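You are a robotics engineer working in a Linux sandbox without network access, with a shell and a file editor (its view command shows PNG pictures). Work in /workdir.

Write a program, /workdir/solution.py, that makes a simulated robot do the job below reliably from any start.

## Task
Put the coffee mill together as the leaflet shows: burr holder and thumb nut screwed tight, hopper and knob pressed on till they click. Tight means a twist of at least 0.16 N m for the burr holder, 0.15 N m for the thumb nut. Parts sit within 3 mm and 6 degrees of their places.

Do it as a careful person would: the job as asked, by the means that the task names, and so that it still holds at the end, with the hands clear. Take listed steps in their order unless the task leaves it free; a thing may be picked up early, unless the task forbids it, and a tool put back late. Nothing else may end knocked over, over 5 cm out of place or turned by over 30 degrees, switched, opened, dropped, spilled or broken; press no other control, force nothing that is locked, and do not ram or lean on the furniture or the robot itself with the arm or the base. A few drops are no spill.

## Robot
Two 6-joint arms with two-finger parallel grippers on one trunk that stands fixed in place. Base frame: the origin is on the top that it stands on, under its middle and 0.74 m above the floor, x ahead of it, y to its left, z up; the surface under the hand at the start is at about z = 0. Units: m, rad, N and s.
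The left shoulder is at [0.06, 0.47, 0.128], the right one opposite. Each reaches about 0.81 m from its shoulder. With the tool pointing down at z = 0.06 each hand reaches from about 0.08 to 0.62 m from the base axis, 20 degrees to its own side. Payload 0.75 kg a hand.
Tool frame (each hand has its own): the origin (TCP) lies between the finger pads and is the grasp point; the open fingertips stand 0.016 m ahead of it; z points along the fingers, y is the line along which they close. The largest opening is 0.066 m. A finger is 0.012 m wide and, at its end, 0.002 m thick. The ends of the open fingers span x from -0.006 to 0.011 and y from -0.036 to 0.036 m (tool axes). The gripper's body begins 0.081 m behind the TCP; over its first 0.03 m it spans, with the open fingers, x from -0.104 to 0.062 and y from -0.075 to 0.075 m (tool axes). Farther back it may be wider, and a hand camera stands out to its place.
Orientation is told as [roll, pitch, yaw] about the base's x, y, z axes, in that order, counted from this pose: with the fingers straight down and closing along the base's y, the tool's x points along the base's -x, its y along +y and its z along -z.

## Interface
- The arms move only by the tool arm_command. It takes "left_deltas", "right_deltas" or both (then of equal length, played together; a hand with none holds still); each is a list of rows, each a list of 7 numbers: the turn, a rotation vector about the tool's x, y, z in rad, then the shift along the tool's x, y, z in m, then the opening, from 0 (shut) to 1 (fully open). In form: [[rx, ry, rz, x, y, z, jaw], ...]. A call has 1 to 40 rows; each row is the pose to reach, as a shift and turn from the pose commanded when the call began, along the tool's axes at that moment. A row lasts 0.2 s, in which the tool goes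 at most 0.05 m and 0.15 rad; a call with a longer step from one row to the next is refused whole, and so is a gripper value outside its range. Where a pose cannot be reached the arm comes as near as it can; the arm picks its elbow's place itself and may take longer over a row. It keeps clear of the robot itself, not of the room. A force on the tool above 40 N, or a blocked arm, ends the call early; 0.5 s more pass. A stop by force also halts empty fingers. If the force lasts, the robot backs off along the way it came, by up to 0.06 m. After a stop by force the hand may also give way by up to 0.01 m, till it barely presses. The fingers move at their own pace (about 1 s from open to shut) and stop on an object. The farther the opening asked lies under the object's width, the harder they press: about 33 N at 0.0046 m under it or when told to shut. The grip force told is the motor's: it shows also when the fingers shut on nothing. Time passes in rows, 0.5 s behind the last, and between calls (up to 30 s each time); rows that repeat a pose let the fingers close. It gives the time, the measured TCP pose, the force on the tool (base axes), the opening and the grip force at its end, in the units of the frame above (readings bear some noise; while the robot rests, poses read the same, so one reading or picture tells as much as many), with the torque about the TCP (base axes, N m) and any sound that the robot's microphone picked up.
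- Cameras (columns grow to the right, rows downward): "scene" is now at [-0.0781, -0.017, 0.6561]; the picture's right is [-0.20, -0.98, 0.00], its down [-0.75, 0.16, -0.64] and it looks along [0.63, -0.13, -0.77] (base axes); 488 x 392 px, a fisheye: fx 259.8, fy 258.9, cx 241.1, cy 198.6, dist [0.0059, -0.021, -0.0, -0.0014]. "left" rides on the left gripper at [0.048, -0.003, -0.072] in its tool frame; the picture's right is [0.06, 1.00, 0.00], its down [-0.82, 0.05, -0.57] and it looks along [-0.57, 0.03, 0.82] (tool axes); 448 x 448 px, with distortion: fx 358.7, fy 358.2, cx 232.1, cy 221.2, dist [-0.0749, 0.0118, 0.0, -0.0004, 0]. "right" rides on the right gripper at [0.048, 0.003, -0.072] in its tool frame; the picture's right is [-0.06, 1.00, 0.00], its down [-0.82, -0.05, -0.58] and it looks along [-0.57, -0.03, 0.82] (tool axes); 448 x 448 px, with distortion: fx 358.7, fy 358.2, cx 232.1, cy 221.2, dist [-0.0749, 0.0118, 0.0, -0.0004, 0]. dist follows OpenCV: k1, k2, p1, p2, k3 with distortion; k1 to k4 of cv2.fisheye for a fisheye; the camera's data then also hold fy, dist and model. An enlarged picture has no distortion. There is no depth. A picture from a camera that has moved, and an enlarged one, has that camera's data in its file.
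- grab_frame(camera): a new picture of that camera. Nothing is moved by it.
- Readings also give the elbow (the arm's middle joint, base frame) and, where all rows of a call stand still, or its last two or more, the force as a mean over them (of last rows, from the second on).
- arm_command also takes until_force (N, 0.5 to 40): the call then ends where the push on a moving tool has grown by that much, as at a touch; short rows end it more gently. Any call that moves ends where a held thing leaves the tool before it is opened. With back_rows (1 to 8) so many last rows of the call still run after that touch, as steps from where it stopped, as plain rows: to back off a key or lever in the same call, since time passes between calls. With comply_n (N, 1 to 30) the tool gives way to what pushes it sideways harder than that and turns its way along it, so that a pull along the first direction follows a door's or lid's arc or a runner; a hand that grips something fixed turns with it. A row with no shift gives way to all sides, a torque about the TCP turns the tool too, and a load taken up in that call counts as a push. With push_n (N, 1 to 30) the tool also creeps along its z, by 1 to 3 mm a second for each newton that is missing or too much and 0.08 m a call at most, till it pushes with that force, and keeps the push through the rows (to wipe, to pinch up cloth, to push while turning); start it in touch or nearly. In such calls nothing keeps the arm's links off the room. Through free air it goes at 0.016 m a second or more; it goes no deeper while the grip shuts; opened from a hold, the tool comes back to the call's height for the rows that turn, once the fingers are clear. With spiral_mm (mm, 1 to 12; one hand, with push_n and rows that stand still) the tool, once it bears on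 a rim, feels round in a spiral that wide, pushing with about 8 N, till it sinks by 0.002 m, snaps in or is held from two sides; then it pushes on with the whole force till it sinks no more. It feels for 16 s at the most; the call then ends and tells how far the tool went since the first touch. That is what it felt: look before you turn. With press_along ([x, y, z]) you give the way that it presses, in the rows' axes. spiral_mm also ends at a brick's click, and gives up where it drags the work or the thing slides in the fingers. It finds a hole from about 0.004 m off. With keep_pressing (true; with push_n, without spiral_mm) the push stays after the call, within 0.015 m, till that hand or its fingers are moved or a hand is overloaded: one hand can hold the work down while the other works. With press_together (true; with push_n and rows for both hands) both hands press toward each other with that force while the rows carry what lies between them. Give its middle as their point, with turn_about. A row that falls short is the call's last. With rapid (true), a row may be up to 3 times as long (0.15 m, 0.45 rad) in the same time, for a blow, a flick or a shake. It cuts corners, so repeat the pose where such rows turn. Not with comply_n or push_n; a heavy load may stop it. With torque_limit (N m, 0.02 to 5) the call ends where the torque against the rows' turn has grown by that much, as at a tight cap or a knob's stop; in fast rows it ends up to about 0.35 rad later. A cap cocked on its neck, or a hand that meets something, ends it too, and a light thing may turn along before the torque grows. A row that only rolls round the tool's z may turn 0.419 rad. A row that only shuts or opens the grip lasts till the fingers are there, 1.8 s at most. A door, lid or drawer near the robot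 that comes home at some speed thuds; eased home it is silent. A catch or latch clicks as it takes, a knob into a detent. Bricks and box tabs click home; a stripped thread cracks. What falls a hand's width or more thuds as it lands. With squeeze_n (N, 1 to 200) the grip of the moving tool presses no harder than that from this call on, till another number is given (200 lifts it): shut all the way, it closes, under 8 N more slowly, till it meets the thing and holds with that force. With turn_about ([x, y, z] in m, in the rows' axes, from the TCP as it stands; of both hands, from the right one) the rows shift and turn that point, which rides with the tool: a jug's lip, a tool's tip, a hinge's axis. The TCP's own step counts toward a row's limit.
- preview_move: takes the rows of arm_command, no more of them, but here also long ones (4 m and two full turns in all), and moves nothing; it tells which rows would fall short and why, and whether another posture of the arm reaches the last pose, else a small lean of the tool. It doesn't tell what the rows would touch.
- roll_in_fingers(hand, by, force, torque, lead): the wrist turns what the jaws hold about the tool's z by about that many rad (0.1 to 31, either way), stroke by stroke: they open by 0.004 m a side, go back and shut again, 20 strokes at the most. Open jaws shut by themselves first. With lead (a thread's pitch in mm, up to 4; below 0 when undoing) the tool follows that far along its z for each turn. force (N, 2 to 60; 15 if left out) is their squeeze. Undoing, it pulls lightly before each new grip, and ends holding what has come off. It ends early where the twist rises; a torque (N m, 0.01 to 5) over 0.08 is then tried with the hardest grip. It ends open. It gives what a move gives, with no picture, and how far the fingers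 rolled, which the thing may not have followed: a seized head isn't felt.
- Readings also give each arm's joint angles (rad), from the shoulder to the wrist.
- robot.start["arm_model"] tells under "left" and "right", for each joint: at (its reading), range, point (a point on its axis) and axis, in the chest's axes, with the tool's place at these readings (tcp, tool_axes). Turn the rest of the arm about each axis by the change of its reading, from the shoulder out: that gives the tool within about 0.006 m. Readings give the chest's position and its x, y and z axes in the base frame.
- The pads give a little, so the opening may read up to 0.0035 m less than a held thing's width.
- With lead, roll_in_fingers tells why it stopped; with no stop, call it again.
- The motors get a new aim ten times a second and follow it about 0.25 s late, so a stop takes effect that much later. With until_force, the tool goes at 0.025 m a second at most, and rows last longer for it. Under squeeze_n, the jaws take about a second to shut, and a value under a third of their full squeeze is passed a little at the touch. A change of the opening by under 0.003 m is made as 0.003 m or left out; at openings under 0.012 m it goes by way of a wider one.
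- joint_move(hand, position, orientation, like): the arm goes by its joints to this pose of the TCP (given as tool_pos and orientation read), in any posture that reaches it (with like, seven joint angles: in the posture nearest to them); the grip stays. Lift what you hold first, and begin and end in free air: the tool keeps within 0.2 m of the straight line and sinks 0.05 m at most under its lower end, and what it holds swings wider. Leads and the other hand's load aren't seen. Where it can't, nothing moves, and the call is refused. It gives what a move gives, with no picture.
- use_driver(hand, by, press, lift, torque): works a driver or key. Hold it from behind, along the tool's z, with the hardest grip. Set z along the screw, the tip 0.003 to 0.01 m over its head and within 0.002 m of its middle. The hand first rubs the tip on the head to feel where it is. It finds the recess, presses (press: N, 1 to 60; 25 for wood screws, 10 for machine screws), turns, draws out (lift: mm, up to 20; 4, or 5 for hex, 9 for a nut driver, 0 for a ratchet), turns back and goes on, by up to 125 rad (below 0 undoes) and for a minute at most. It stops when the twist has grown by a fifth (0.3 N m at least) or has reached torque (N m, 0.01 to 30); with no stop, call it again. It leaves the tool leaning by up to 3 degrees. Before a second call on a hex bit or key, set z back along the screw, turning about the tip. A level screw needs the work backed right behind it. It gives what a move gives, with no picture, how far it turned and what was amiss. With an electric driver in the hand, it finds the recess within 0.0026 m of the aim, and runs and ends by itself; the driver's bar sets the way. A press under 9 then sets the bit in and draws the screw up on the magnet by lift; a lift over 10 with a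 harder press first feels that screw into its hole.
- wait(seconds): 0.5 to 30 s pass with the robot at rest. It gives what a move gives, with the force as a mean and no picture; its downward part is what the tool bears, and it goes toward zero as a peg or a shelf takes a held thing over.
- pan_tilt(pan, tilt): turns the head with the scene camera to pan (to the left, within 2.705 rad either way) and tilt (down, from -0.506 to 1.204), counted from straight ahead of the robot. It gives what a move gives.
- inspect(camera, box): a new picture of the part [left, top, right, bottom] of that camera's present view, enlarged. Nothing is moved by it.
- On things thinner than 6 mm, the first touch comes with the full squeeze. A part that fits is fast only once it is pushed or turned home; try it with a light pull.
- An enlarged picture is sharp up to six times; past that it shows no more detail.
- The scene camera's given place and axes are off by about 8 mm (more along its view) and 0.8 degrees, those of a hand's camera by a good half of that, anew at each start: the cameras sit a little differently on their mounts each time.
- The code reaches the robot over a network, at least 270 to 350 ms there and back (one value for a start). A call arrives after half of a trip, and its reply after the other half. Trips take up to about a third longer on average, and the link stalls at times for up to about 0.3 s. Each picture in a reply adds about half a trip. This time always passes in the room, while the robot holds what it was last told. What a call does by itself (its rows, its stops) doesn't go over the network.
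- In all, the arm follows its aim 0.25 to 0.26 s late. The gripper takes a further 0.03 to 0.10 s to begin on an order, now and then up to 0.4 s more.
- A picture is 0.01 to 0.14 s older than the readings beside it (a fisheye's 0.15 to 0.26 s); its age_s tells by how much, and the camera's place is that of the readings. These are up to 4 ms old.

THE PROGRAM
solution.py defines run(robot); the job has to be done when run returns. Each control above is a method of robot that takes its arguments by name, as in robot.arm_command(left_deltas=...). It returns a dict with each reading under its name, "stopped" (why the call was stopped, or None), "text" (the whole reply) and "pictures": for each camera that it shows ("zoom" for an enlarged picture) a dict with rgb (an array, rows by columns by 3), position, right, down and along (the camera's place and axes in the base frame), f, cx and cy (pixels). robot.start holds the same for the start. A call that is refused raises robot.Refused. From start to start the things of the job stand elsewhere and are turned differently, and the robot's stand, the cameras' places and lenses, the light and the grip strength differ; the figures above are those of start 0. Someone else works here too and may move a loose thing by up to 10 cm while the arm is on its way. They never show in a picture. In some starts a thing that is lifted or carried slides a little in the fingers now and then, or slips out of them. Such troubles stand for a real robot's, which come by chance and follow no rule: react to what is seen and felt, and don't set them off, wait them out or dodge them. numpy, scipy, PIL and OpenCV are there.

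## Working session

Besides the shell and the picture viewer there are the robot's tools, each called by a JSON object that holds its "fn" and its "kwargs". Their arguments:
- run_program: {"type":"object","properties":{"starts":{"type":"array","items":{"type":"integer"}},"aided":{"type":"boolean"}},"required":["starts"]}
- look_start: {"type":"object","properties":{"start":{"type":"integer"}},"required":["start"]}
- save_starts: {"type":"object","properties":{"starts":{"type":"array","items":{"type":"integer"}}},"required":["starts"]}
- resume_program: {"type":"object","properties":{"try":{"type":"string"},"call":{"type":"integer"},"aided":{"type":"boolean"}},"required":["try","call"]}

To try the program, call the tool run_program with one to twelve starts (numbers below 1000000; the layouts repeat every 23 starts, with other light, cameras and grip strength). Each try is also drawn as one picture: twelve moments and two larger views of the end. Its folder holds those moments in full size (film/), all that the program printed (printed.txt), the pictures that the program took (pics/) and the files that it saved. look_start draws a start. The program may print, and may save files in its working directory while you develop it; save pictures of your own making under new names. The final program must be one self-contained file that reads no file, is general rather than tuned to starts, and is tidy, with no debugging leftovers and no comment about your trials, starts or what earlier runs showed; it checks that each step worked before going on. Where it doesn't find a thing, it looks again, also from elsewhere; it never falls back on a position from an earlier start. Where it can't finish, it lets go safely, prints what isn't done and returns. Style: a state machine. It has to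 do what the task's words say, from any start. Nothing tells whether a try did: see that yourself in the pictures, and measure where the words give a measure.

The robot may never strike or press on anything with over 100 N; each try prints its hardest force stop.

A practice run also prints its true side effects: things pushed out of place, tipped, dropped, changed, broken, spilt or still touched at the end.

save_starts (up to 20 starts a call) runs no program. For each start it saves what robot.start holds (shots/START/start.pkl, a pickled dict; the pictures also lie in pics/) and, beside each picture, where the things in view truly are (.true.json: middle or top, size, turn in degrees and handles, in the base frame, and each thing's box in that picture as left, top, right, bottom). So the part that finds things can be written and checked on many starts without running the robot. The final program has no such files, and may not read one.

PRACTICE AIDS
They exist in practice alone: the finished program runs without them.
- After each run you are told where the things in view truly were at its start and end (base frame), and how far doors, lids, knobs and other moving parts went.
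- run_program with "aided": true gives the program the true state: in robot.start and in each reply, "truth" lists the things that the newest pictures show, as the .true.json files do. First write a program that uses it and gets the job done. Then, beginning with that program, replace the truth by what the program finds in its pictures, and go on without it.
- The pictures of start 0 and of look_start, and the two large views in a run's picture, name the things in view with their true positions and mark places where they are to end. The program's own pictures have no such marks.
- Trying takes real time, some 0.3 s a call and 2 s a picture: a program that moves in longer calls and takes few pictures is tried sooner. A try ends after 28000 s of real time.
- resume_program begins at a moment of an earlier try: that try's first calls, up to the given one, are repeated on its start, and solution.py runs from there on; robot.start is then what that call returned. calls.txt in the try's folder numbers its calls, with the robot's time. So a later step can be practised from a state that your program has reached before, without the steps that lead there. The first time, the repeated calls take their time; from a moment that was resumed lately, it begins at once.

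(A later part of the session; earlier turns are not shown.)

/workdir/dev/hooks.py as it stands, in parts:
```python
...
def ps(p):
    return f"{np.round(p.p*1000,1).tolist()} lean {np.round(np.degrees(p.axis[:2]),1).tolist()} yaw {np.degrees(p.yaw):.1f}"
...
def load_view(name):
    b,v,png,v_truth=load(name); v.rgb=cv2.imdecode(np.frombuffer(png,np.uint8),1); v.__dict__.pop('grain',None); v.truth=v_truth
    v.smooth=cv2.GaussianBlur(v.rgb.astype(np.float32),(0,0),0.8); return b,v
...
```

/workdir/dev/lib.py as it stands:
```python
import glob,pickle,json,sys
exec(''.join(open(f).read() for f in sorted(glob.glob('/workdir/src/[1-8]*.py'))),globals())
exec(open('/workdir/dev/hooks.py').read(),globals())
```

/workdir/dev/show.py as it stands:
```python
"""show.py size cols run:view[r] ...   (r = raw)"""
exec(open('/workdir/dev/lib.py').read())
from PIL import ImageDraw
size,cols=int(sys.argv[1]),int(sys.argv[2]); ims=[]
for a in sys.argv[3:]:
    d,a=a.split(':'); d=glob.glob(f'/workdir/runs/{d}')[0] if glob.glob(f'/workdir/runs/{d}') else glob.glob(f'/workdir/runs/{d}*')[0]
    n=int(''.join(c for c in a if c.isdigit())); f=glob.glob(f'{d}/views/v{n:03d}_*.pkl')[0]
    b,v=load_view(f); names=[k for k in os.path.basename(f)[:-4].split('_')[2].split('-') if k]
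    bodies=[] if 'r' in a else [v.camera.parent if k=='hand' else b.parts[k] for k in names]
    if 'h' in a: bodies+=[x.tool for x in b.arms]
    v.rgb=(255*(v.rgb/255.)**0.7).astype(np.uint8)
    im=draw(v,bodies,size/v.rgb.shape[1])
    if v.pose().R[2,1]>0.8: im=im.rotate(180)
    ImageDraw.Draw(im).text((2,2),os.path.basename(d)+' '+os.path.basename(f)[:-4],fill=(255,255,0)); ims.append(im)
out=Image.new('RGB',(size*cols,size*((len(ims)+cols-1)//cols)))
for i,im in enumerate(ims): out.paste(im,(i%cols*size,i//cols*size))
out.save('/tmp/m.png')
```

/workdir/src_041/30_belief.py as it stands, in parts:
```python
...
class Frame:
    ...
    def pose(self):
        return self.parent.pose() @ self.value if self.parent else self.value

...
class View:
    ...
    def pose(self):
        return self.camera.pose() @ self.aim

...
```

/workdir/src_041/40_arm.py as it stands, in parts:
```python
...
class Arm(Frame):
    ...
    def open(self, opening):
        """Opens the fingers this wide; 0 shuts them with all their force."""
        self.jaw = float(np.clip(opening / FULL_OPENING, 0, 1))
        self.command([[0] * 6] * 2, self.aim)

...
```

{"fn": "run_program", "kwargs": {"starts": [111,122,123,124,125,126,127,128,129,130,131,132]}}

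```text
start 111: the program ran to its end; ended at 1363 s after 658 calls; force stops 0; side effects: none; picture: runs/041_start111/film.png
truly, at the start (base frame, m): coffee mill jar middle [0.32, -0.167, 0.036], turned -94.0 degrees; mill spindle middle [0.392, -0.306, 0.045], turned 90.0 degrees; ring burr middle [0.39, 0.162, 0.015], turned 124.0 degrees; mill crank middle [0.305, -0.357, 0.017], turned -86.0 degrees; burr holder middle [0.309, 0.072, 0.019], turned 94.0 degrees; mill hopper middle [0.39, -0.396, 0.029], turned 90.0 degrees; thumb nut middle [0.399, 0.075, 0.013], turned 94.0 degrees; crank knob middle [0.3, 0.162, 0.021], turned 94.0 degrees; dish tray middle [0.348, 0.117, 0.006], turned -86.0 degrees; dish tray middle [0.347, -0.357, 0.006], turned -90.0 degrees; leaflet middle [0.603, -0.078, 0.133], turned -92.0 degrees
truly, at the end (base frame, m): coffee mill jar middle [0.163, 0.003, 0.036], turned -151.0 degrees; mill spindle middle [0.164, 0.003, 0.118], turned 173.0 degrees; ring burr middle [0.163, 0.003, 0.087], turned 125.0 degrees; mill crank middle [0.206, 0.002, 0.146], turned -1.0 degrees; burr holder middle [0.163, 0.003, 0.074], turned -55.0 degrees; mill hopper middle [0.163, 0.003, 0.102], turned 57.0 degrees; thumb nut middle [0.165, 0.003, 0.156], turned 149.0 degrees; crank knob middle [0.245, 0.001, 0.155], turned 141.0 degrees; dish tray middle [0.347, -0.357, 0.006], turned -90.0 degrees; checked tea towel middle [0.309, 0.495, 0.021], its own corners [[0.298, 0.499, 0.001], [0.382, 0.561, 0.001], [0.266, 0.584, 0.001], [0.289, 0.328, 0.001]], 29% lying open; dish tray middle [0.348, 0.117, 0.006], turned -86.0 degrees; leaflet middle [0.603, -0.078, 0.133], turned -92.0 degrees
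The mill is put together.

start 122: the program ran to its end; ended at 1395 s after 646 calls; force stops 0; side effects: none; picture: runs/041_start122/film.png
truly, at the start (base frame, m): coffee mill jar middle [0.292, -0.106, 0.036], turned 33.0 degrees; mill spindle middle [0.352, -0.311, 0.045], turned 92.0 degrees; ring burr middle [0.391, 0.113, 0.015], turned 99.0 degrees; mill crank middle [0.266, -0.365, 0.017], turned -84.0 degrees; burr holder middle [0.28, 0.066, 0.019], turned 69.0 degrees; mill hopper middle [0.352, -0.401, 0.029], turned 92.0 degrees; thumb nut middle [0.363, 0.031, 0.013], turned 69.0 degrees; crank knob middle [0.31, 0.151, 0.021], turned 69.0 degrees; dish tray middle [0.334, 0.09, 0.006], turned -111.0 degrees; dish tray middle [0.309, -0.362, 0.006], turned -88.0 degrees; leaflet middle [0.582, -0.048, 0.133], turned -91.0 degrees; checked tea towel middle [0.309, 0.495, 0.021], its own corners [[0.298, 0.499, 0.001], [0.382, 0.561, 0.001], [0.266, 0.584, 0.001], [0.289, 0.328, 0.001]], 29% lying open
truly, at the end (base frame, m): coffee mill jar middle [0.161, 0.01, 0.036], turned -88.0 degrees; mill spindle middle [0.162, 0.01, 0.118], turned -92.0 degrees; ring burr middle [0.16, 0.01, 0.087], turned 80.0 degrees; mill crank middle [0.203, 0.013, 0.147], turned 4.0 degrees; burr holder middle [0.161, 0.01, 0.074], turned -100.0 degrees; mill hopper middle [0.161, 0.01, 0.102], turned 82.0 degrees; thumb nut middle [0.162, 0.01, 0.155], turned 154.0 degrees; crank knob middle [0.242, 0.016, 0.156], turned 145.0 degrees; dish tray middle [0.309, -0.362, 0.006], turned -88.0 degrees; checked tea towel middle [0.309, 0.495, 0.021], its own corners [[0.298, 0.499, 0.001], [0.382, 0.561, 0.001], [0.266, 0.584, 0.001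], [0.289, 0.328, 0.001]], 29% lying open; dish tray middle [0.334, 0.09, 0.006], turned -111.0 degrees; leaflet middle [0.582, -0.048, 0.133], turned -91.0 degrees
The mill is put together.

start 123: the program ran to its end; ended at 1375 s after 600 calls; force stops 0; side effects: none; picture: runs/041_start123/film.png
truly, at the start (base frame, m): coffee mill jar middle [0.37, -0.016, 0.036], turned -16.0 degrees; mill spindle middle [0.38, -0.238, 0.045], turned 98.0 degrees; ring burr middle [0.374, 0.238, 0.015], turned 122.0 degrees; mill crank middle [0.3, -0.3, 0.017], turned -78.0 degrees; burr holder middle [0.29, 0.151, 0.019], turned 92.0 degrees; mill hopper middle [0.389, -0.328, 0.029], turned 98.0 degrees; thumb nut middle [0.38, 0.151, 0.013], turned 92.0 degrees; crank knob middle [0.284, 0.241, 0.021], turned 92.0 degrees; leaflet middle [0.582, -0.156, 0.133], turned -87.0 degrees; dish tray middle [0.33, 0.195, 0.006], turned -88.0 degrees; dish tray middle [0.342, -0.294, 0.006], turned -82.0 degrees; checked tea towel middle [0.309, 0.594, 0.021], its own corners [[0.298, 0.599, 0.001], [0.382, 0.661, 0.001], [0.266, 0.684, 0.001], [0.289, 0.428, 0.001]], 29% lying open
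truly, at the end (base frame, m): coffee mill jar middle [0.153, 0.003, 0.036], turned -82.0 degrees; mill spindle middle [0.154, 0.003, 0.118], turned 174.0 degrees; ring burr middle [0.153, 0.003, 0.087], turned 126.0 degrees; mill crank middle [0.195, 0.002, 0.147], turned -1.0 degrees; burr holder middle [0.153, 0.003, 0.074], turned -54.0 degrees; mill hopper middle [0.153, 0.003, 0.102], turned 53.0 degrees; thumb nut middle [0.154, 0.003, 0.155], turned 149.0 degrees; crank knob middle [0.234, 0.002, 0.156], turned 138.0 degrees; dish tray middle [0.342, -0.294, 0.006], turned -82.0 degrees; dish tray middle [0.33, 0.195, 0.006], turned -88.0 degrees; leaflet middle [0.582, -0.156, 0.133], turned -87.0 degrees; checked tea towel middle [0.309, 0.594, 0.021], its own corners [[0.298, 0.599, 0.001], [0.382, 0.661, 0.001], [0.266, 0.684, 0.001], [0.289, 0.428, 0.001]], 29% lying open
The mill is put together.

start 124: the program ran to its end; ended at 1502 s after 738 calls; force stops 0; side effects: none; picture: runs/041_start124/film.png
truly, at the start (base frame, m): coffee mill jar middle [0.283, -0.161, 0.036], turned 149.0 degrees; mill spindle middle [0.376, -0.373, 0.045], turned 83.0 degrees; ring burr middle [0.356, 0.094, 0.015], turned 143.0 degrees; mill crank middle [0.283, -0.413, 0.017], turned -93.0 degrees; burr holder middle [0.309, -0.017, 0.019], turned 113.0 degrees; mill hopper middle [0.362, -0.462, 0.029], turned 83.0 degrees; thumb nut middle [0.393, 0.016, 0.013], turned 113.0 degrees; crank knob middle [0.271, 0.064, 0.021], turned 113.0 degrees; dish tray middle [0.331, 0.038, 0.006], turned -67.0 degrees; leaflet middle [0.597, -0.286, 0.133], turned -96.0 degrees; dish tray middle [0.325, -0.417, 0.006], turned -97.0 degrees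; checked tea towel middle [0.309, 0.445, 0.021], its own corners [[0.298, 0.449, 0.001], [0.382, 0.511, 0.001], [0.266, 0.534, 0.001], [0.289, 0.278, 0.001]], 29% lying open
truly, at the end (base frame, m): coffee mill jar middle [0.163, -0.008, 0.036], turned -2.0 degrees; mill spindle middle [0.163, -0.007, 0.118], turned -92.0 degrees; ring burr middle [0.163, -0.008, 0.087], turned 139.0 degrees; mill crank middle [0.205, -0.005, 0.147], turned 4.0 degrees; burr holder middle [0.163, -0.008, 0.074], turned 139.0 degrees; mill hopper middle [0.163, -0.008, 0.102], turned 92.0 degrees; thumb nut middle [0.164, -0.007, 0.156], turned -176.0 degrees; crank knob middle [0.244, -0.002, 0.155], turned -170.0 degrees; checked tea towel middle [0.309, 0.445, 0.021], its own corners [[0.298, 0.449, 0.001], [0.382, 0.511, 0.001], [0.266, 0.534, 0.001], [0.289, 0.278, 0.001]], 29% lying open; dish tray middle [0.325, -0.417, 0.006], turned -97.0 degrees; leaflet middle [0.597, -0.286, 0.133], turned -96.0 degrees; dish tray middle [0.331, 0.038, 0.006], turned -67.0 degrees
insert: the ring does not go in
pick: the hopper is not under the right hand
The mill is put together.

start 125: the program ran to its end; ended at 1367 s after 633 calls; force stops 0; side effects: none; picture: runs/041_start125/film.png
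truly, at the start (base frame, m): coffee mill jar middle [0.276, -0.106, 0.036], turned 48.0 degrees; mill spindle middle [0.367, -0.298, 0.045], turned 95.0 degrees; ring burr middle [0.362, 0.214, 0.015], turned 122.0 degrees; mill crank middle [0.284, -0.356, 0.017], turned -81.0 degrees; burr holder middle [0.277, 0.128, 0.019], turned 92.0 degrees; mill hopper middle [0.372, -0.388, 0.029], turned 95.0 degrees; thumb nut middle [0.367, 0.127, 0.013], turned 92.0 degrees; crank knob middle [0.272, 0.218, 0.021], turned 92.0 degrees; leaflet middle [0.597, -0.071, 0.133], turned -88.0 degrees; dish tray middle [0.318, 0.171, 0.006], turned -88.0 degrees; dish tray middle [0.326, -0.352, 0.006], turned -85.0 degrees
truly, at the end (base frame, m): coffee mill jar middle [0.156, 0.001, 0.036], turned -6.0 degrees; mill spindle middle [0.157, 0.001, 0.118], turned -99.0 degrees; ring burr middle [0.156, 0.001, 0.087], turned 150.0 degrees; mill crank middle [0.199, -0.001, 0.147], turned -3.0 degrees; burr holder middle [0.156, 0.001, 0.074], turned -30.0 degrees; mill hopper middle [0.156, 0.001, 0.102], turned 90.0 degrees; thumb nut middle [0.158, 0.001, 0.156], turned 147.0 degrees; crank knob middle [0.238, -0.003, 0.156], turned 144.0 degrees; dish tray middle [0.326, -0.352, 0.006], turned -85.0 degrees; dish tray middle [0.318, 0.171, 0.006], turned -88.0 degrees; checked tea towel middle [0.309, 0.544, 0.021], its own corners [[0.298, 0.549, 0.001], [0.382, 0.611, 0.001], [0.266, 0.634, 0.001], [0.289, 0.378, 0.001]], 29% lying open; leaflet middle [0.597, -0.071, 0.133], turned -88.0 degrees
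The mill is put together.

start 126: the program ran to its end; ended at 1368 s after 633 calls; force stops 0; side effects: none; picture: runs/041_start126/film.png
truly, at the start (base frame, m): coffee mill jar middle [0.303, -0.156, 0.036], turned -113.0 degrees; mill spindle middle [0.38, -0.36, 0.045], turned 90.0 degrees; ring burr middle [0.38, 0.099, 0.015], turned 107.0 degrees; mill crank middle [0.293, -0.41, 0.017], turned -86.0 degrees; burr holder middle [0.277, 0.036, 0.019], turned 77.0 degrees; mill hopper middle [0.377, -0.45, 0.029], turned 90.0 degrees; thumb nut middle [0.364, 0.014, 0.013], turned 77.0 degrees; crank knob middle [0.294, 0.125, 0.021], turned 77.0 degrees; dish tray middle [0.327, 0.068, 0.006], turned -103.0 degrees; dish tray middle [0.335, -0.41, 0.006], turned -90.0 degrees; leaflet middle [0.591, -0.129, 0.133], turned -98.0 degrees; checked tea towel middle [0.309, 0.445, 0.021], its own corners [[0.298, 0.449, 0.001], [0.382, 0.511, 0.001], [0.266, 0.534, 0.001], [0.289, 0.278, 0.001]], 29% lying open
truly, at the end (base frame, m): coffee mill jar middle [0.155, 0.001, 0.036], turned 153.0 degrees; mill spindle middle [0.156, 0.001, 0.118], turned 172.0 degrees; ring burr middle [0.155, 0.001, 0.087], turned 116.0 degrees; mill crank middle [0.198, 0.0, 0.146], turned -2.0 degrees; burr holder middle [0.155, 0.001, 0.074], turned -64.0 degrees; mill hopper middle [0.155, 0.001, 0.102], turned 50.0 degrees; thumb nut middle [0.157, 0.001, 0.156], turned 148.0 degrees; crank knob middle [0.237, -0.002, 0.155], turned 124.0 degrees; dish tray middle [0.335, -0.41, 0.006], turned -90.0 degrees; checked tea towel middle [0.309, 0.445, 0.021], its own corners [[0.298, 0.449, 0.001], [0.382, 0.511, 0.001], [0.266, 0.534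, 0.001], [0.289, 0.278, 0.001]], 29% lying open; dish tray middle [0.327, 0.068, 0.006], turned -103.0 degrees; leaflet middle [0.591, -0.129, 0.133], turned -98.0 degrees
The mill is put together.

start 127: the program ran to its end; ended at 1342 s after 635 calls; force stops 0; side effects: none; picture: runs/041_start127/film.png
truly, at the start (base frame, m): coffee mill jar middle [0.321, -0.179, 0.036], turned -6.0 degrees; mill spindle middle [0.393, -0.359, 0.045], turned 75.0 degrees; ring burr middle [0.387, 0.112, 0.015], turned 114.0 degrees; mill crank middle [0.296, -0.385, 0.017], turned -101.0 degrees; burr holder middle [0.291, 0.038, 0.019], turned 84.0 degrees; mill hopper middle [0.367, -0.445, 0.029], turned 75.0 degrees; thumb nut middle [0.38, 0.025, 0.013], turned 84.0 degrees; crank knob middle [0.298, 0.128, 0.021], turned 84.0 degrees; dish tray middle [0.338, 0.075, 0.006], turned -96.0 degrees; leaflet middle [0.591, -0.07, 0.133], turned -88.0 degrees; dish tray middle [0.337, -0.396, 0.006], turned -105.0 degrees
truly, at the end (base frame, m): coffee mill jar middle [0.161, 0.0, 0.036], turned -70.0 degrees; mill spindle middle [0.162, 0.0, 0.118], turned 173.0 degrees; ring burr middle [0.161, 0.0, 0.087], turned 120.0 degrees; mill crank middle [0.203, -0.001, 0.147], turned -1.0 degrees; burr holder middle [0.161, 0.0, 0.074], turned -60.0 degrees; mill hopper middle [0.161, 0.0, 0.102], turned 85.0 degrees; thumb nut middle [0.162, 0.0, 0.155], turned 149.0 degrees; crank knob middle [0.242, -0.001, 0.156], turned 146.0 degrees; dish tray middle [0.337, -0.396, 0.006], turned -105.0 degrees; checked tea towel middle [0.309, 0.495, 0.021], its own corners [[0.298, 0.499, 0.001], [0.382, 0.561, 0.001], [0.266, 0.584, 0.001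], [0.289, 0.328, 0.001]], 29% lying open; dish tray middle [0.338, 0.075, 0.006], turned -96.0 degrees; leaflet middle [0.591, -0.07, 0.133], turned -88.0 degrees
pick: the crank is not under the right hand
The mill is put together.

start 128: the program ran to its end; ended at 1333 s after 628 calls; force stops 0; side effects: none; picture: runs/041_start128/film.png
truly, at the start (base frame, m): coffee mill jar middle [0.334, -0.035, 0.036], turned 61.0 degrees; mill spindle middle [0.402, -0.262, 0.045], turned 74.0 degrees; ring burr middle [0.391, 0.244, 0.015], turned 120.0 degrees; mill crank middle [0.305, -0.287, 0.017], turned -102.0 degrees; burr holder middle [0.304, 0.16, 0.019], turned 90.0 degrees; mill hopper middle [0.375, -0.348, 0.029], turned 74.0 degrees; thumb nut middle [0.394, 0.157, 0.013], turned 90.0 degrees; crank knob middle [0.301, 0.25, 0.021], turned 90.0 degrees; dish tray middle [0.346, 0.202, 0.006], turned -90.0 degrees; leaflet middle [0.596, 0.053, 0.133], turned -88.0 degrees; dish tray middle [0.345, -0.298, 0.006], turned -106.0 degrees; checked tea towel middle [0.309, 0.595, 0.021], its own corners [[0.298, 0.599, 0.001], [0.382, 0.661, 0.001], [0.266, 0.684, 0.001], [0.289, 0.428, 0.001]], 29% lying open
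truly, at the end (base frame, m): coffee mill jar middle [0.158, -0.001, 0.036], turned 2.0 degrees; mill spindle middle [0.159, -0.001, 0.118], turned 174.0 degrees; ring burr middle [0.158, -0.001, 0.087], turned 147.0 degrees; mill crank middle [0.2, -0.001, 0.147], turned 0.0 degrees; burr holder middle [0.158, -0.001, 0.074], turned -33.0 degrees; mill hopper middle [0.158, -0.001, 0.102], turned 59.0 degrees; thumb nut middle [0.16, -0.001, 0.156], turned 150.0 degrees; crank knob middle [0.24, -0.001, 0.156], turned 136.0 degrees; dish tray middle [0.345, -0.298, 0.006], turned -106.0 degrees; dish tray middle [0.346, 0.201, 0.006], turned -90.0 degrees; checked tea towel middle [0.309, 0.595, 0.021], its own corners [[0.298, 0.599, 0.001], [0.382, 0.661, 0.001], [0.266, 0.684, 0.001], [0.289, 0.428, 0.001]], 29% lying open; leaflet middle [0.596, 0.053, 0.133], turned -88.0 degrees
insert: the ring has left the left hand
The mill is put together.

start 129: the program ran to its end; ended at 1778 s after 727 calls; force stops 0; side effects: none; picture: runs/041_start129/film.png
truly, at the start (base frame, m): coffee mill jar middle [0.325, -0.108, 0.036], turned 176.0 degrees; mill spindle middle [0.372, -0.344, 0.045], turned 94.0 degrees; ring burr middle [0.355, 0.106, 0.015], turned 115.0 degrees; mill crank middle [0.288, -0.4, 0.017], turned -82.0 degrees; burr holder middle [0.262, 0.029, 0.019], turned 85.0 degrees; mill hopper middle [0.374, -0.434, 0.029], turned 94.0 degrees; thumb nut middle [0.351, 0.019, 0.013], turned 85.0 degrees; crank knob middle [0.266, 0.119, 0.021], turned 85.0 degrees; dish tray middle [0.307, 0.068, 0.006], turned -95.0 degrees; leaflet middle [0.557, -0.065, 0.133], turned -92.0 degrees; dish tray middle [0.33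, -0.396, 0.006], turned -86.0 degrees; checked tea towel middle [0.309, 0.494, 0.021], its own corners [[0.298, 0.499, 0.001], [0.382, 0.561, 0.001], [0.266, 0.584, 0.001], [0.289, 0.328, 0.001]], 29% lying open
truly, at the end (base frame, m): coffee mill jar middle [0.158, 0.006, 0.036], turned 101.0 degrees; mill spindle middle [0.159, 0.006, 0.118], turned 83.0 degrees; ring burr middle [0.159, 0.006, 0.087], turned -142.0 degrees; mill crank middle [0.201, 0.005, 0.146], turned -1.0 degrees; burr holder middle [0.158, 0.006, 0.074], turned -142.0 degrees; mill hopper middle [0.159, 0.006, 0.102], turned 96.0 degrees; thumb nut middle [0.161, 0.006, 0.156], turned 119.0 degrees; crank knob middle [0.241, 0.005, 0.155], turned 158.0 degrees; dish tray middle [0.33, -0.396, 0.006], turned -86.0 degrees; checked tea towel middle [0.309, 0.494, 0.021], its own corners [[0.298, 0.499, 0.001], [0.382, 0.561, 0.001], [0.266, 0.584, 0.001], [0.289, 0.328, 0.001]], 29% lying open; dish tray middle [0.307, 0.068, 0.006], turned -95.0 degrees; leaflet middle [0.557, -0.065, 0.133], turned -92.0 degrees
insert: the holder has left the left hand
check: the holder is not on the mill
set_down: the holder has to be taken anew
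set_down: the holder has to be taken anew
set_down: the holder has to be taken anew
insert: the ring has left the left hand
insert: the crank has left the right hand
The mill is put together.

start 130: the program ran to its end; ended at 1257 s after 571 calls; force stops 0; side effects: none; picture: runs/041_start130/film.png
truly, at the start (base frame, m): coffee mill jar middle [0.358, -0.174, 0.036], turned 87.0 degrees; mill spindle middle [0.376, -0.278, 0.045], turned 86.0 degrees; ring burr middle [0.374, 0.112, 0.015], turned 120.0 degrees; mill crank middle [0.286, -0.323, 0.017], turned -90.0 degrees; burr holder middle [0.287, 0.029, 0.019], turned 90.0 degrees; mill hopper middle [0.367, -0.367, 0.029], turned 86.0 degrees; thumb nut middle [0.377, 0.025, 0.013], turned 90.0 degrees; crank knob middle [0.284, 0.119, 0.021], turned 90.0 degrees; leaflet middle [0.571, -0.22, 0.133], turned -98.0 degrees; dish tray middle [0.328, -0.325, 0.006], turned -94.0 degrees; dish tray middle [0.329, 0.071, 0.006], turned -90.0 degrees; checked tea towel middle [0.309, 0.495, 0.021], its own corners [[0.298, 0.499, 0.001], [0.382, 0.561, 0.001], [0.266, 0.584, 0.001], [0.289, 0.328, 0.001]], 29% lying open
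truly, at the end (base frame, m): coffee mill jar middle [0.167, 0.007, 0.036], turned 19.0 degrees; mill spindle middle [0.168, 0.008, 0.118], turned -95.0 degrees; ring burr middle [0.167, 0.007, 0.087], turned 119.0 degrees; mill crank middle [0.209, 0.008, 0.147], turned 0.0 degrees; burr holder middle [0.167, 0.007, 0.074], turned -61.0 degrees; mill hopper middle [0.167, 0.007, 0.102], turned 66.0 degrees; thumb nut middle [0.169, 0.008, 0.156], turned 150.0 degrees; crank knob middle [0.249, 0.008, 0.156], turned 157.0 degrees; dish tray middle [0.328, -0.325, 0.006], turned -94.0 degrees; leaflet middle [0.571, -0.22, 0.133], turned -98.0 degrees; checked tea towel middle [0.309, 0.495, 0.021], its own corners [[0.298, 0.499, 0.001], [0.382, 0.561, 0.001], [0.266, 0.584, 0.001], [0.289, 0.328, 0.001]], 29% lying open; dish tray middle [0.329, 0.071, 0.006], turned -90.0 degrees
The mill is put together.

start 131: the program ran to its end; ended at 1298 s after 598 calls; force stops 0; side effects: none; picture: runs/041_start131/film.png
truly, at the start (base frame, m): coffee mill jar middle [0.277, -0.112, 0.036], turned 88.0 degrees; mill spindle middle [0.394, -0.263, 0.045], turned 66.0 degrees; ring burr middle [0.382, 0.174, 0.015], turned 122.0 degrees; mill crank middle [0.294, -0.274, 0.017], turned -110.0 degrees; burr holder middle [0.298, 0.087, 0.019], turned 92.0 degrees; mill hopper middle [0.355, -0.344, 0.029], turned 66.0 degrees; thumb nut middle [0.389, 0.087, 0.013], turned 92.0 degrees; crank knob middle [0.292, 0.176, 0.021], turned 92.0 degrees; dish tray middle [0.339, 0.13, 0.006], turned -88.0 degrees; dish tray middle [0.333, -0.29, 0.006], turned -114.0 degrees; leaflet middle [0.604, -0.153, 0.133], turned -85.0 degrees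; checked tea towel middle [0.309, 0.545, 0.021], its own corners [[0.298, 0.549, 0.001], [0.382, 0.611, 0.001], [0.266, 0.634, 0.001], [0.289, 0.378, 0.001]], 29% lying open
truly, at the end (base frame, m): coffee mill jar middle [0.159, 0.001, 0.036], turned 24.0 degrees; mill spindle middle [0.16, 0.0, 0.118], turned 174.0 degrees; ring burr middle [0.159, 0.001, 0.087], turned 128.0 degrees; mill crank middle [0.201, 0.0, 0.147], turned 0.0 degrees; burr holder middle [0.159, 0.001, 0.074], turned -52.0 degrees; mill hopper middle [0.159, 0.001, 0.102], turned 45.0 degrees; thumb nut middle [0.161, 0.0, 0.156], turned 150.0 degrees; crank knob middle [0.241, 0.0, 0.155], turned 138.0 degrees; dish tray middle [0.333, -0.29, 0.006], turned -114.0 degrees; dish tray middle [0.339, 0.13, 0.006], turned -88.0 degrees; checked tea towel middle [0.309, 0.545, 0.021], its own corners [[0.298, 0.549, 0.001], [0.382, 0.611, 0.001], [0.266, 0.634, 0.001], [0.289, 0.378, 0.001]], 29% lying open; leaflet middle [0.604, -0.153, 0.133], turned -85.0 degrees
pick: the crank is not under the right hand
The mill is put together.

start 132: the program ran to its end; ended at 1239 s after 607 calls; force stops 0; side effects: none; picture: runs/041_start132/film.png
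truly, at the start (base frame, m): coffee mill jar middle [0.318, -0.187, 0.036], turned -59.0 degrees; mill spindle middle [0.364, -0.34, 0.045], turned 99.0 degrees; ring burr middle [0.388, 0.156, 0.015], turned 125.0 degrees; mill crank middle [0.286, -0.404, 0.017], turned -77.0 degrees; burr holder middle [0.308, 0.065, 0.019], turned 95.0 degrees; mill hopper middle [0.375, -0.43, 0.029], turned 99.0 degrees; thumb nut middle [0.398, 0.07, 0.013], turned 95.0 degrees; crank knob middle [0.298, 0.155, 0.021], turned 95.0 degrees; dish tray middle [0.347, 0.11, 0.006], turned -85.0 degrees; dish tray middle [0.327, -0.397, 0.006], turned -81.0 degrees; leaflet middle [0.577, -0.051, 0.133], turned -93.0 degrees; checked tea towel middle [0.309, 0.495, 0.021], its own corners [[0.298, 0.499, 0.001], [0.382, 0.561, 0.001], [0.266, 0.584, 0.001], [0.289, 0.328, 0.001]], 29% lying open
truly, at the end (base frame, m): coffee mill jar middle [0.17, 0.005, 0.036], turned -139.0 degrees; mill spindle middle [0.171, 0.005, 0.118], turned -97.0 degrees; ring burr middle [0.17, 0.005, 0.087], turned 106.0 degrees; mill crank middle [0.213, 0.004, 0.147], turned -1.0 degrees; burr holder middle [0.17, 0.005, 0.074], turned -74.0 degrees; mill hopper middle [0.17, 0.005, 0.102], turned 97.0 degrees; thumb nut middle [0.172, 0.005, 0.155], turned -121.0 degrees; crank knob middle [0.252, 0.003, 0.156], turned 152.0 degrees; dish tray middle [0.327, -0.397, 0.006], turned -81.0 degrees; checked tea towel middle [0.309, 0.495, 0.021], its own corners [[0.298, 0.499, 0.001], [0.382, 0.561, 0.001], [0.266, 0.584, 0.001], [0.289, 0.328, 0.001]], 29% lying open; dish tray middle [0.347, 0.111, 0.006], turned -85.0 degrees; leaflet middle [0.577, -0.051, 0.133], turned -93.0 degrees
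The mill is put together.
```

View /workdir/runs/041_start129/film.png

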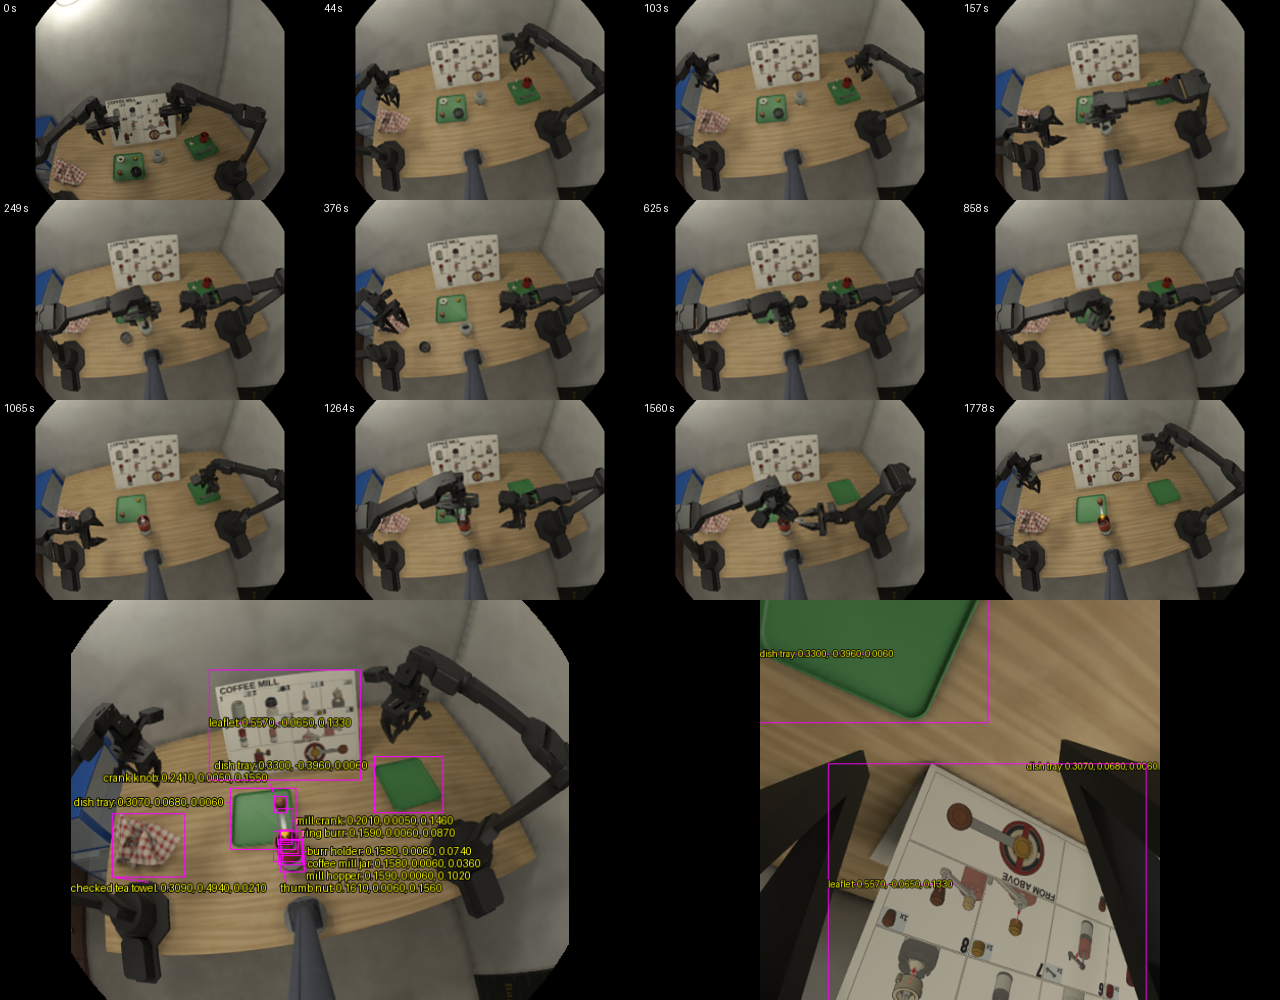

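```bash
cd /workdir; grep -n -B32 -A40 "TROUBLE the ring does not" runs/041_start124/log.txt | cut -c1-230
```

```text
167-[213  450.3]     v080_r holder:0.87 spindle:0.76 ring:0.89
168-[214  450.3]     v081_l holder:0.70 ring:0.94
169-[214  450.3] line_up 103 [-0.4, 1.6, 104.8] lean [-0.3, 0.4] yaw -179.9 want 180
170-[219  458.1]     v082_r holder:0.87 spindle:0.75 ring:0.87
171-[220  458.1]     v083_l holder:0.67/170 ring:0.96 | holder:0.74 ring:0.96 gain 0.03
172-[220  458.1] line_up 103 [0.3, 0.4, 102.0] lean [-0.1, 0.1] yaw 179.7 want 180
173-[222  462.2]     v084_r holder:0.88 spindle:0.78 ring:0.80
174-[222  462.2] lower 97.0 [1.1, -1.0, 96.2] lean [0.4, -0.3] yaw -179.8 F [-0.9, 2.6, -2.1] T [-0.03, 0.03, -0.05]
175-[227  471.1]     v085_r holder:0.79 ring:0.80
176-[228  471.1]     v086_l holder:0.77 spindle:0.80 ring:0.95
177-[228  471.1] line_up 32 [1.3, -2.1, 34.3] lean [-0.3, 0.1] yaw 179.6 want 180
178-[233  479.6]     v087_r holder:0.81 ring:0.80
179-[234  479.6]     v088_l holder:0.77 spindle:0.81 ring:0.93
180-[234  479.6] line_up 32 [1.5, -0.4, 33.1] lean [-0.1, 0.1] yaw 180.0 want 180
181-[239  488.1]     v089_r holder:0.79 ring:0.67/151 | holder:0.79 ring:0.80 gain 0.05!
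182-[240  488.1]     v090_l holder:0.75 spindle:0.79 ring:0.95
183-[240  488.1] line_up 32 [-0.9, 1.8, 32.1] lean [0.3, 0.0] yaw 172.1 want 180
184-[245  498.2]     v091_r holder:0.81 ring:0.78
185-[246  498.2]     v092_l holder:0.74 spindle:0.82 ring:0.94
186-[246  498.2] line_up 32 [0.8, 0.1, 31.3] lean [0.0, -0.0] yaw -179.8 want 180
187-[251  506.7]     v093_r holder:0.80 ring:0.74
188-[252  506.7]     v094_l holder:0.76 spindle:0.80 ring:0.97
189-[252  506.7] line_up 32 [-0.7, 0.6, 32.5] lean [0.1, -0.2] yaw -179.9 want 180
190-[257  515.1]     v095_r holder:0.81 ring:0.79
191-[258  515.1]     v096_l holder:0.79 spindle:0.77 ring:0.93
192-[258  515.1] line_up 32 [0.6, 0.2, 31.4] lean [-0.2, 0.3] yaw -179.8 want 180
193-[260  518.9]     v097_r holder:0.83 ring:0.68/155 | holder:0.85 ring:0.73 gain 0.03
194-[260  518.9] lower 26.8 [0.0, -0.4, 29.5] lean [0.2, 0.3] yaw 179.9 F [-0.8, 4.6, -2.2] T [-0.09, -0.06, -0.02]
195-[262  522.9]     v098_r holder:0.83 ring:0.00/126 | holder:0.84 ring:0.88 gain 0.16!
196-[262  522.9] lower 21.7 [1.3, -3.0, 28.0] lean [4.2, 1.3] yaw -173.1 F [1.8, -2.9, 7.5] T [0.05, 0.03, -0.03]
197-[264  526.8]     v099_r holder:0.51/274 ring:0.55/133 | holder:0.84 ring:0.91 gain 0.34!
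198-[264  526.8] lower 21.7 [0.9, -3.9, 28.2] lean [3.1, 0.9] yaw -178.8 F [-1.1, 0.9, 3.9] T [-0.1, 0.13, 0.02]
199:[264  526.8] TROUBLE the ring does not go in
200-[264  526.8] STATE RECOVER ring left cpu 103
201-[266  534.1] travel right 1 5.0 [115.9, -181.1, 163.4] lean [6.8, 32.2] yaw -101.9
202-[268  535.7]     v100_r jar:0.71 holder:0.00/253 spindle:0.86 | jar:0.74 holder:0.00 spindle:0.87 gain 0.01
203-[268  535.7] STATE INSERT ring left cpu 105
204-[268  535.7] travel left 1 4.3 [158.1, -1.5, 202.3] lean [7.5, -5.4] yaw 142.2
205-[270  539.7]     v101_r holder:0.00/263 spindle:0.83 ring:0.96 | holder:0.86 spindle:0.81 ring:0.90 gain 0.13!
206-[271  539.7]     v102_l holder:0.74 spindle:0.54/72 ring:0.93 | holder:0.77 spindle:0.77 ring:0.94 gain 0.07!
207-[273  547.0]     v103_r holder:0.85 spindle:0.82 ring:0.66/134 | holder:0.87 spindle:0.80 ring:0.85 gain 0.06!
208-[274  547.0]     v104_l holder:0.71 spindle:0.76 ring:0.96
209-[274  547.0] line_up 103 [0.0, -0.3, 103.2] lean [-0.4, 1.2] yaw -165.1 want 180
210-[279  556.9]     v105_r holder:0.86 spindle:0.80 ring:0.90
211-[280  556.9]     v106_l holder:0.73 spindle:0.76 ring:0.97
212-[280  556.9] line_up 103 [1.8, -1.1, 105.4] lean [-0.4, 0.0] yaw -179.9 want 180
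213-[285  565.1]     v107_r holder:0.86 spindle:0.74 ring:0.90
214-[286  565.1]     v108_l holder:0.72 spindle:0.75 ring:0.98
215-[286  565.1] line_up 103 [0.5, 0.6, 103.2] lean [-0.2, -0.0] yaw -179.8 want 180
216-[288  568.3]     v109_r holder:0.87 spindle:0.80 ring:0.90
217-[289  568.3]     v110_l holder:0.75 spindle:0.75 ring:0.99
218-[289  568.3] line_up 103 [-0.3, 0.1, 102.5] lean [-0.1, 0.0] yaw 179.7 want 180
219-[291  571.7]     v111_r holder:0.86 spindle:0.78 ring:0.81
220-[291  571.7] lower 97.0 [0.1, 0.0, 95.4] lean [0.0, 0.1] yaw -179.9 F [1.4, -4.7, 0.5] T [0.06, 0.07, -0.02]
221-[296  580.5]     v112_r holder:0.81 spindle:0.83 ring:0.81
222-[297  580.5]     v113_l holder:0.77 spindle:0.69 ring:0.96
223-[297  580.5] line_up 32 [-0.2, -0.1, 31.9] lean [0.3, -0.7] yaw 180.0 want 180
224-[299  584.3]     v114_r holder:0.85 ring:0.87
225-[299  584.3] lower 26.8 [0.8, -0.6, 26.8] lean [0.1, 0.2] yaw -179.9 F [-0.1, -3.1, 0.5] T [0.12, 0.02, 0.01]
226-[301  586.8]     v115_r holder:0.85 ring:0.91
227-[301  586.8] lower 21.7 [0.2, -0.4, 22.6] lean [-0.1, 0.2] yaw -179.8 F [0.3, -1.9, -1.2] T [-0.13, -0.05, 0.01]
228-[303  589.6]     v116_r holder:0.84 ring:0.90
229-[303  589.6] lower 16.5 [-0.2, 0.4, 18.0] lean [-0.1, 0.2] yaw -179.7 F [0.7, -0.6, 0.0] T [0.01, -0.01, 0.0]
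230-[306  597.1] STATE CHECK ring left cpu 116
231-[307  597.1]     v117_r holder:0.84 spindle:0.74 ring:0.92
232-[308  597.1]     v118_l holder:0.84 spindle:0.71 ring:0.98
233-[309  597.1] SEATING ring False [0.3, 0.5, 17.1] lean [0.3, 0.1] yaw 179.9
234-[309  597.1] STATE PREPARE hopper left cpu 118
235-[309  597.1] travel left 2 5.0 [115.3, 162.0, 157.7] lean [6.6, -32.3] yaw 101.6
236-[310  604.7] STATE PICK hopper right cpu 118
237-[310  604.7] travel right 1 5.0 [355.1, -460.2, 110.3] lean [0.0, 0.0] yaw -176.8
238-[312  609.8]     v119_r spin(ring):0/0.86/0.84 hopper:0.97
239-[312  609.8] travel right 1 5.0 [355.5, -460.8, 110.3] lean [0.0, 0.0] yaw -176.7
```

```bash
cd /workdir; python3 dev/show.py 450 4 041_start124:87 041_start124:89 041_start124:90 041_start124:95 041_start124:96 041_start124:97 041_start124:98 041_start124:99 041_start124:100 041_start124:101 041_start124:112 041_start124:114; cat dev/t_tr.py; python3 - <<'E'
exec(open('/workdir/dev/lib.py').read())
for n in range(84,103):
    b,v=load_view(glob.glob(f'/workdir/runs/041_start124/views/v{n:03d}*')[0])
    print(n,v.camera.name[0],'jar',ps(b.parts['jar'].pose()),'| holder yaw',round(np.degrees(b.parts['holder'].pose().yaw),1),'| ring',ps(b.parts['ring'].pose()),'| in hand',ps(b.parts['ring'].value))
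E
```

```text
exec(open('/workdir/dev/lib.py').read())
for f in sorted(glob.glob(f'runs/{sys.argv[1]}/views/*.pkl')):
    b,v=load_view(f); t=v.truth.get(sys.argv[2])
    if t: print(f.split('/')[-1][:18],b.link.reply['t'],t['centre'],t['yaw'],t['tilt'])
84 r jar [157.5, -5.9, -0.0] lean [0.0, -0.0] yaw -64.9 | holder yaw -37.9 | ring [157.8, -7.1, 155.1] lean [0.2, -0.4] yaw 142.3 | in hand [2.3, -0.3, 30.0] lean [-0.1, 0.6] yaw -0.5
85 r jar [157.6, -6.0, -0.0] lean [0.0, -0.0] yaw -64.8 | holder yaw -37.7 | ring [157.6, -7.4, 93.0] lean [-0.0, 0.4] yaw 142.3 | in hand [2.3, -0.3, 30.1] lean [-0.1, 0.6] yaw -0.6
86 l jar [157.8, -5.5, -0.0] lean [0.0, -0.0] yaw -64.8 | holder yaw -37.7 | ring [157.5, -7.8, 93.3] lean [-0.1, 0.4] yaw 141.9 | in hand [2.4, -0.2, 30.0] lean [-0.1, 0.3] yaw -0.2
87 r jar [157.9, -5.5, -0.0] lean [0.0, -0.0] yaw -64.8 | holder yaw -37.7 | ring [158.9, -6.7, 92.1] lean [0.1, 0.3] yaw 142.4 | in hand [2.4, -0.1, 30.0] lean [-0.2, 0.4] yaw -0.3
88 l jar [158.0, -5.6, -0.0] lean [0.0, -0.0] yaw -64.8 | holder yaw -37.7 | ring [158.9, -6.6, 92.0] lean [-0.0, 0.3] yaw 142.3 | in hand [2.4, -0.1, 30.0] lean [-0.1, 0.2] yaw -0.1
89 r jar [158.0, -5.9, -0.0] lean [0.0, -0.0] yaw -58.4 | holder yaw -29.0 | ring [158.0, -3.6, 91.0] lean [0.7, -0.1] yaw 143.5 | in hand [2.9, -0.2, 29.4] lean [-0.9, 0.4] yaw -1.1
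90 l jar [158.3, -5.9, -0.0] lean [0.0, -0.0] yaw -58.7 | holder yaw -29.5 | ring [158.3, -3.7, 91.0] lean [0.3, -0.0] yaw 142.6 | in hand [2.6, -0.1, 29.8] lean [-0.4, 0.2] yaw -0.2
91 r jar [158.3, -5.8, -0.0] lean [0.0, -0.0] yaw -59.1 | holder yaw -29.9 | ring [158.9, -6.0, 90.2] lean [0.1, 0.1] yaw 150.8 | in hand [2.6, -0.1, 29.9] lean [-0.6, 0.2] yaw -0.4
92 l jar [158.3, -5.9, -0.0] lean [0.0, -0.0] yaw -58.9 | holder yaw -29.7 | ring [159.0, -6.0, 90.2] lean [0.0, 0.1] yaw 150.6 | in hand [2.5, -0.1, 30.0] lean [-0.4, 0.2] yaw -0.2
93 r jar [158.3, -5.9, -0.0] lean [0.0, -0.0] yaw -58.9 | holder yaw -29.7 | ring [157.9, -4.1, 91.2] lean [0.1, -0.2] yaw 150.4 | in hand [2.4, -0.1, 30.0] lean [-0.4, 0.2] yaw -0.2
94 l jar [158.2, -5.5, -0.0] lean [0.0, -0.0] yaw -59.0 | holder yaw -29.8 | ring [157.8, -4.5, 91.4] lean [-0.0, -0.1] yaw 150.3 | in hand [2.5, -0.1, 29.9] lean [-0.3, 0.1] yaw -0.1
95 r jar [158.3, -5.7, -0.0] lean [0.0, -0.0] yaw -58.9 | holder yaw -29.7 | ring [158.8, -6.1, 90.5] lean [0.1, 0.4] yaw 150.5 | in hand [2.5, -0.1, 29.9] lean [-0.4, 0.3] yaw -0.3
96 l jar [158.4, -6.0, -0.0] lean [0.0, -0.0] yaw -59.0 | holder yaw -29.9 | ring [158.9, -5.9, 90.4] lean [-0.0, 0.4] yaw 150.3 | in hand [2.4, -0.1, 30.1] lean [-0.2, 0.2] yaw -0.1
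97 r jar [158.3, -5.9, -0.0] lean [0.0, -0.0] yaw -59.0 | holder yaw -29.8 | ring [158.0, -6.2, 88.4] lean [0.3, 0.3] yaw 150.1 | in hand [2.4, -0.1, 30.1] lean [-0.5, 0.3] yaw -0.0
98 r jar [158.6, -6.0, -0.0] lean [0.0, -0.0] yaw -63.8 | holder yaw -36.3 | ring [157.8, -8.9, 86.9] lean [4.1, -1.3] yaw 150.5 | in hand [3.2, -1.2, 29.2] lean [-5.5, 0.3] yaw -0.5
99 r jar [158.1, -4.1, -0.0] lean [0.0, -0.0] yaw -65.2 | holder yaw -38.3 | ring [156.4, -7.5, 87.1] lean [3.0, -1.1] yaw 142.9 | in hand [3.5, -1.6, 29.3] lean [-9.2, 0.4] yaw 0.5
100 r jar [158.4, -4.0, -0.0] lean [0.0, -0.0] yaw -65.4 | holder yaw -38.3 | ring [155.5, -8.6, 171.7] lean [2.9, -1.0] yaw 142.8 | in hand [3.2, -1.7, 29.2] lean [-9.1, 0.4] yaw 0.5
101 r jar [158.7, -5.9, -0.0] lean [0.0, -0.0] yaw -65.7 | holder yaw -38.5 | ring [158.5, -3.2, 173.6] lean [0.5, 0.6] yaw 127.6 | in hand [3.2, -1.1, 29.4] lean [-9.3, 0.9] yaw 14.7
102 l jar [157.6, -6.0, -0.0] lean [0.0, -0.0] yaw -66.0 | holder yaw -38.9 | ring [158.1, -1.3, 173.5] lean [-0.8, 0.5] yaw 126.4 | in hand [5.0, -0.0, 29.7] lean [-8.7, -0.0] yaw 15.9
```

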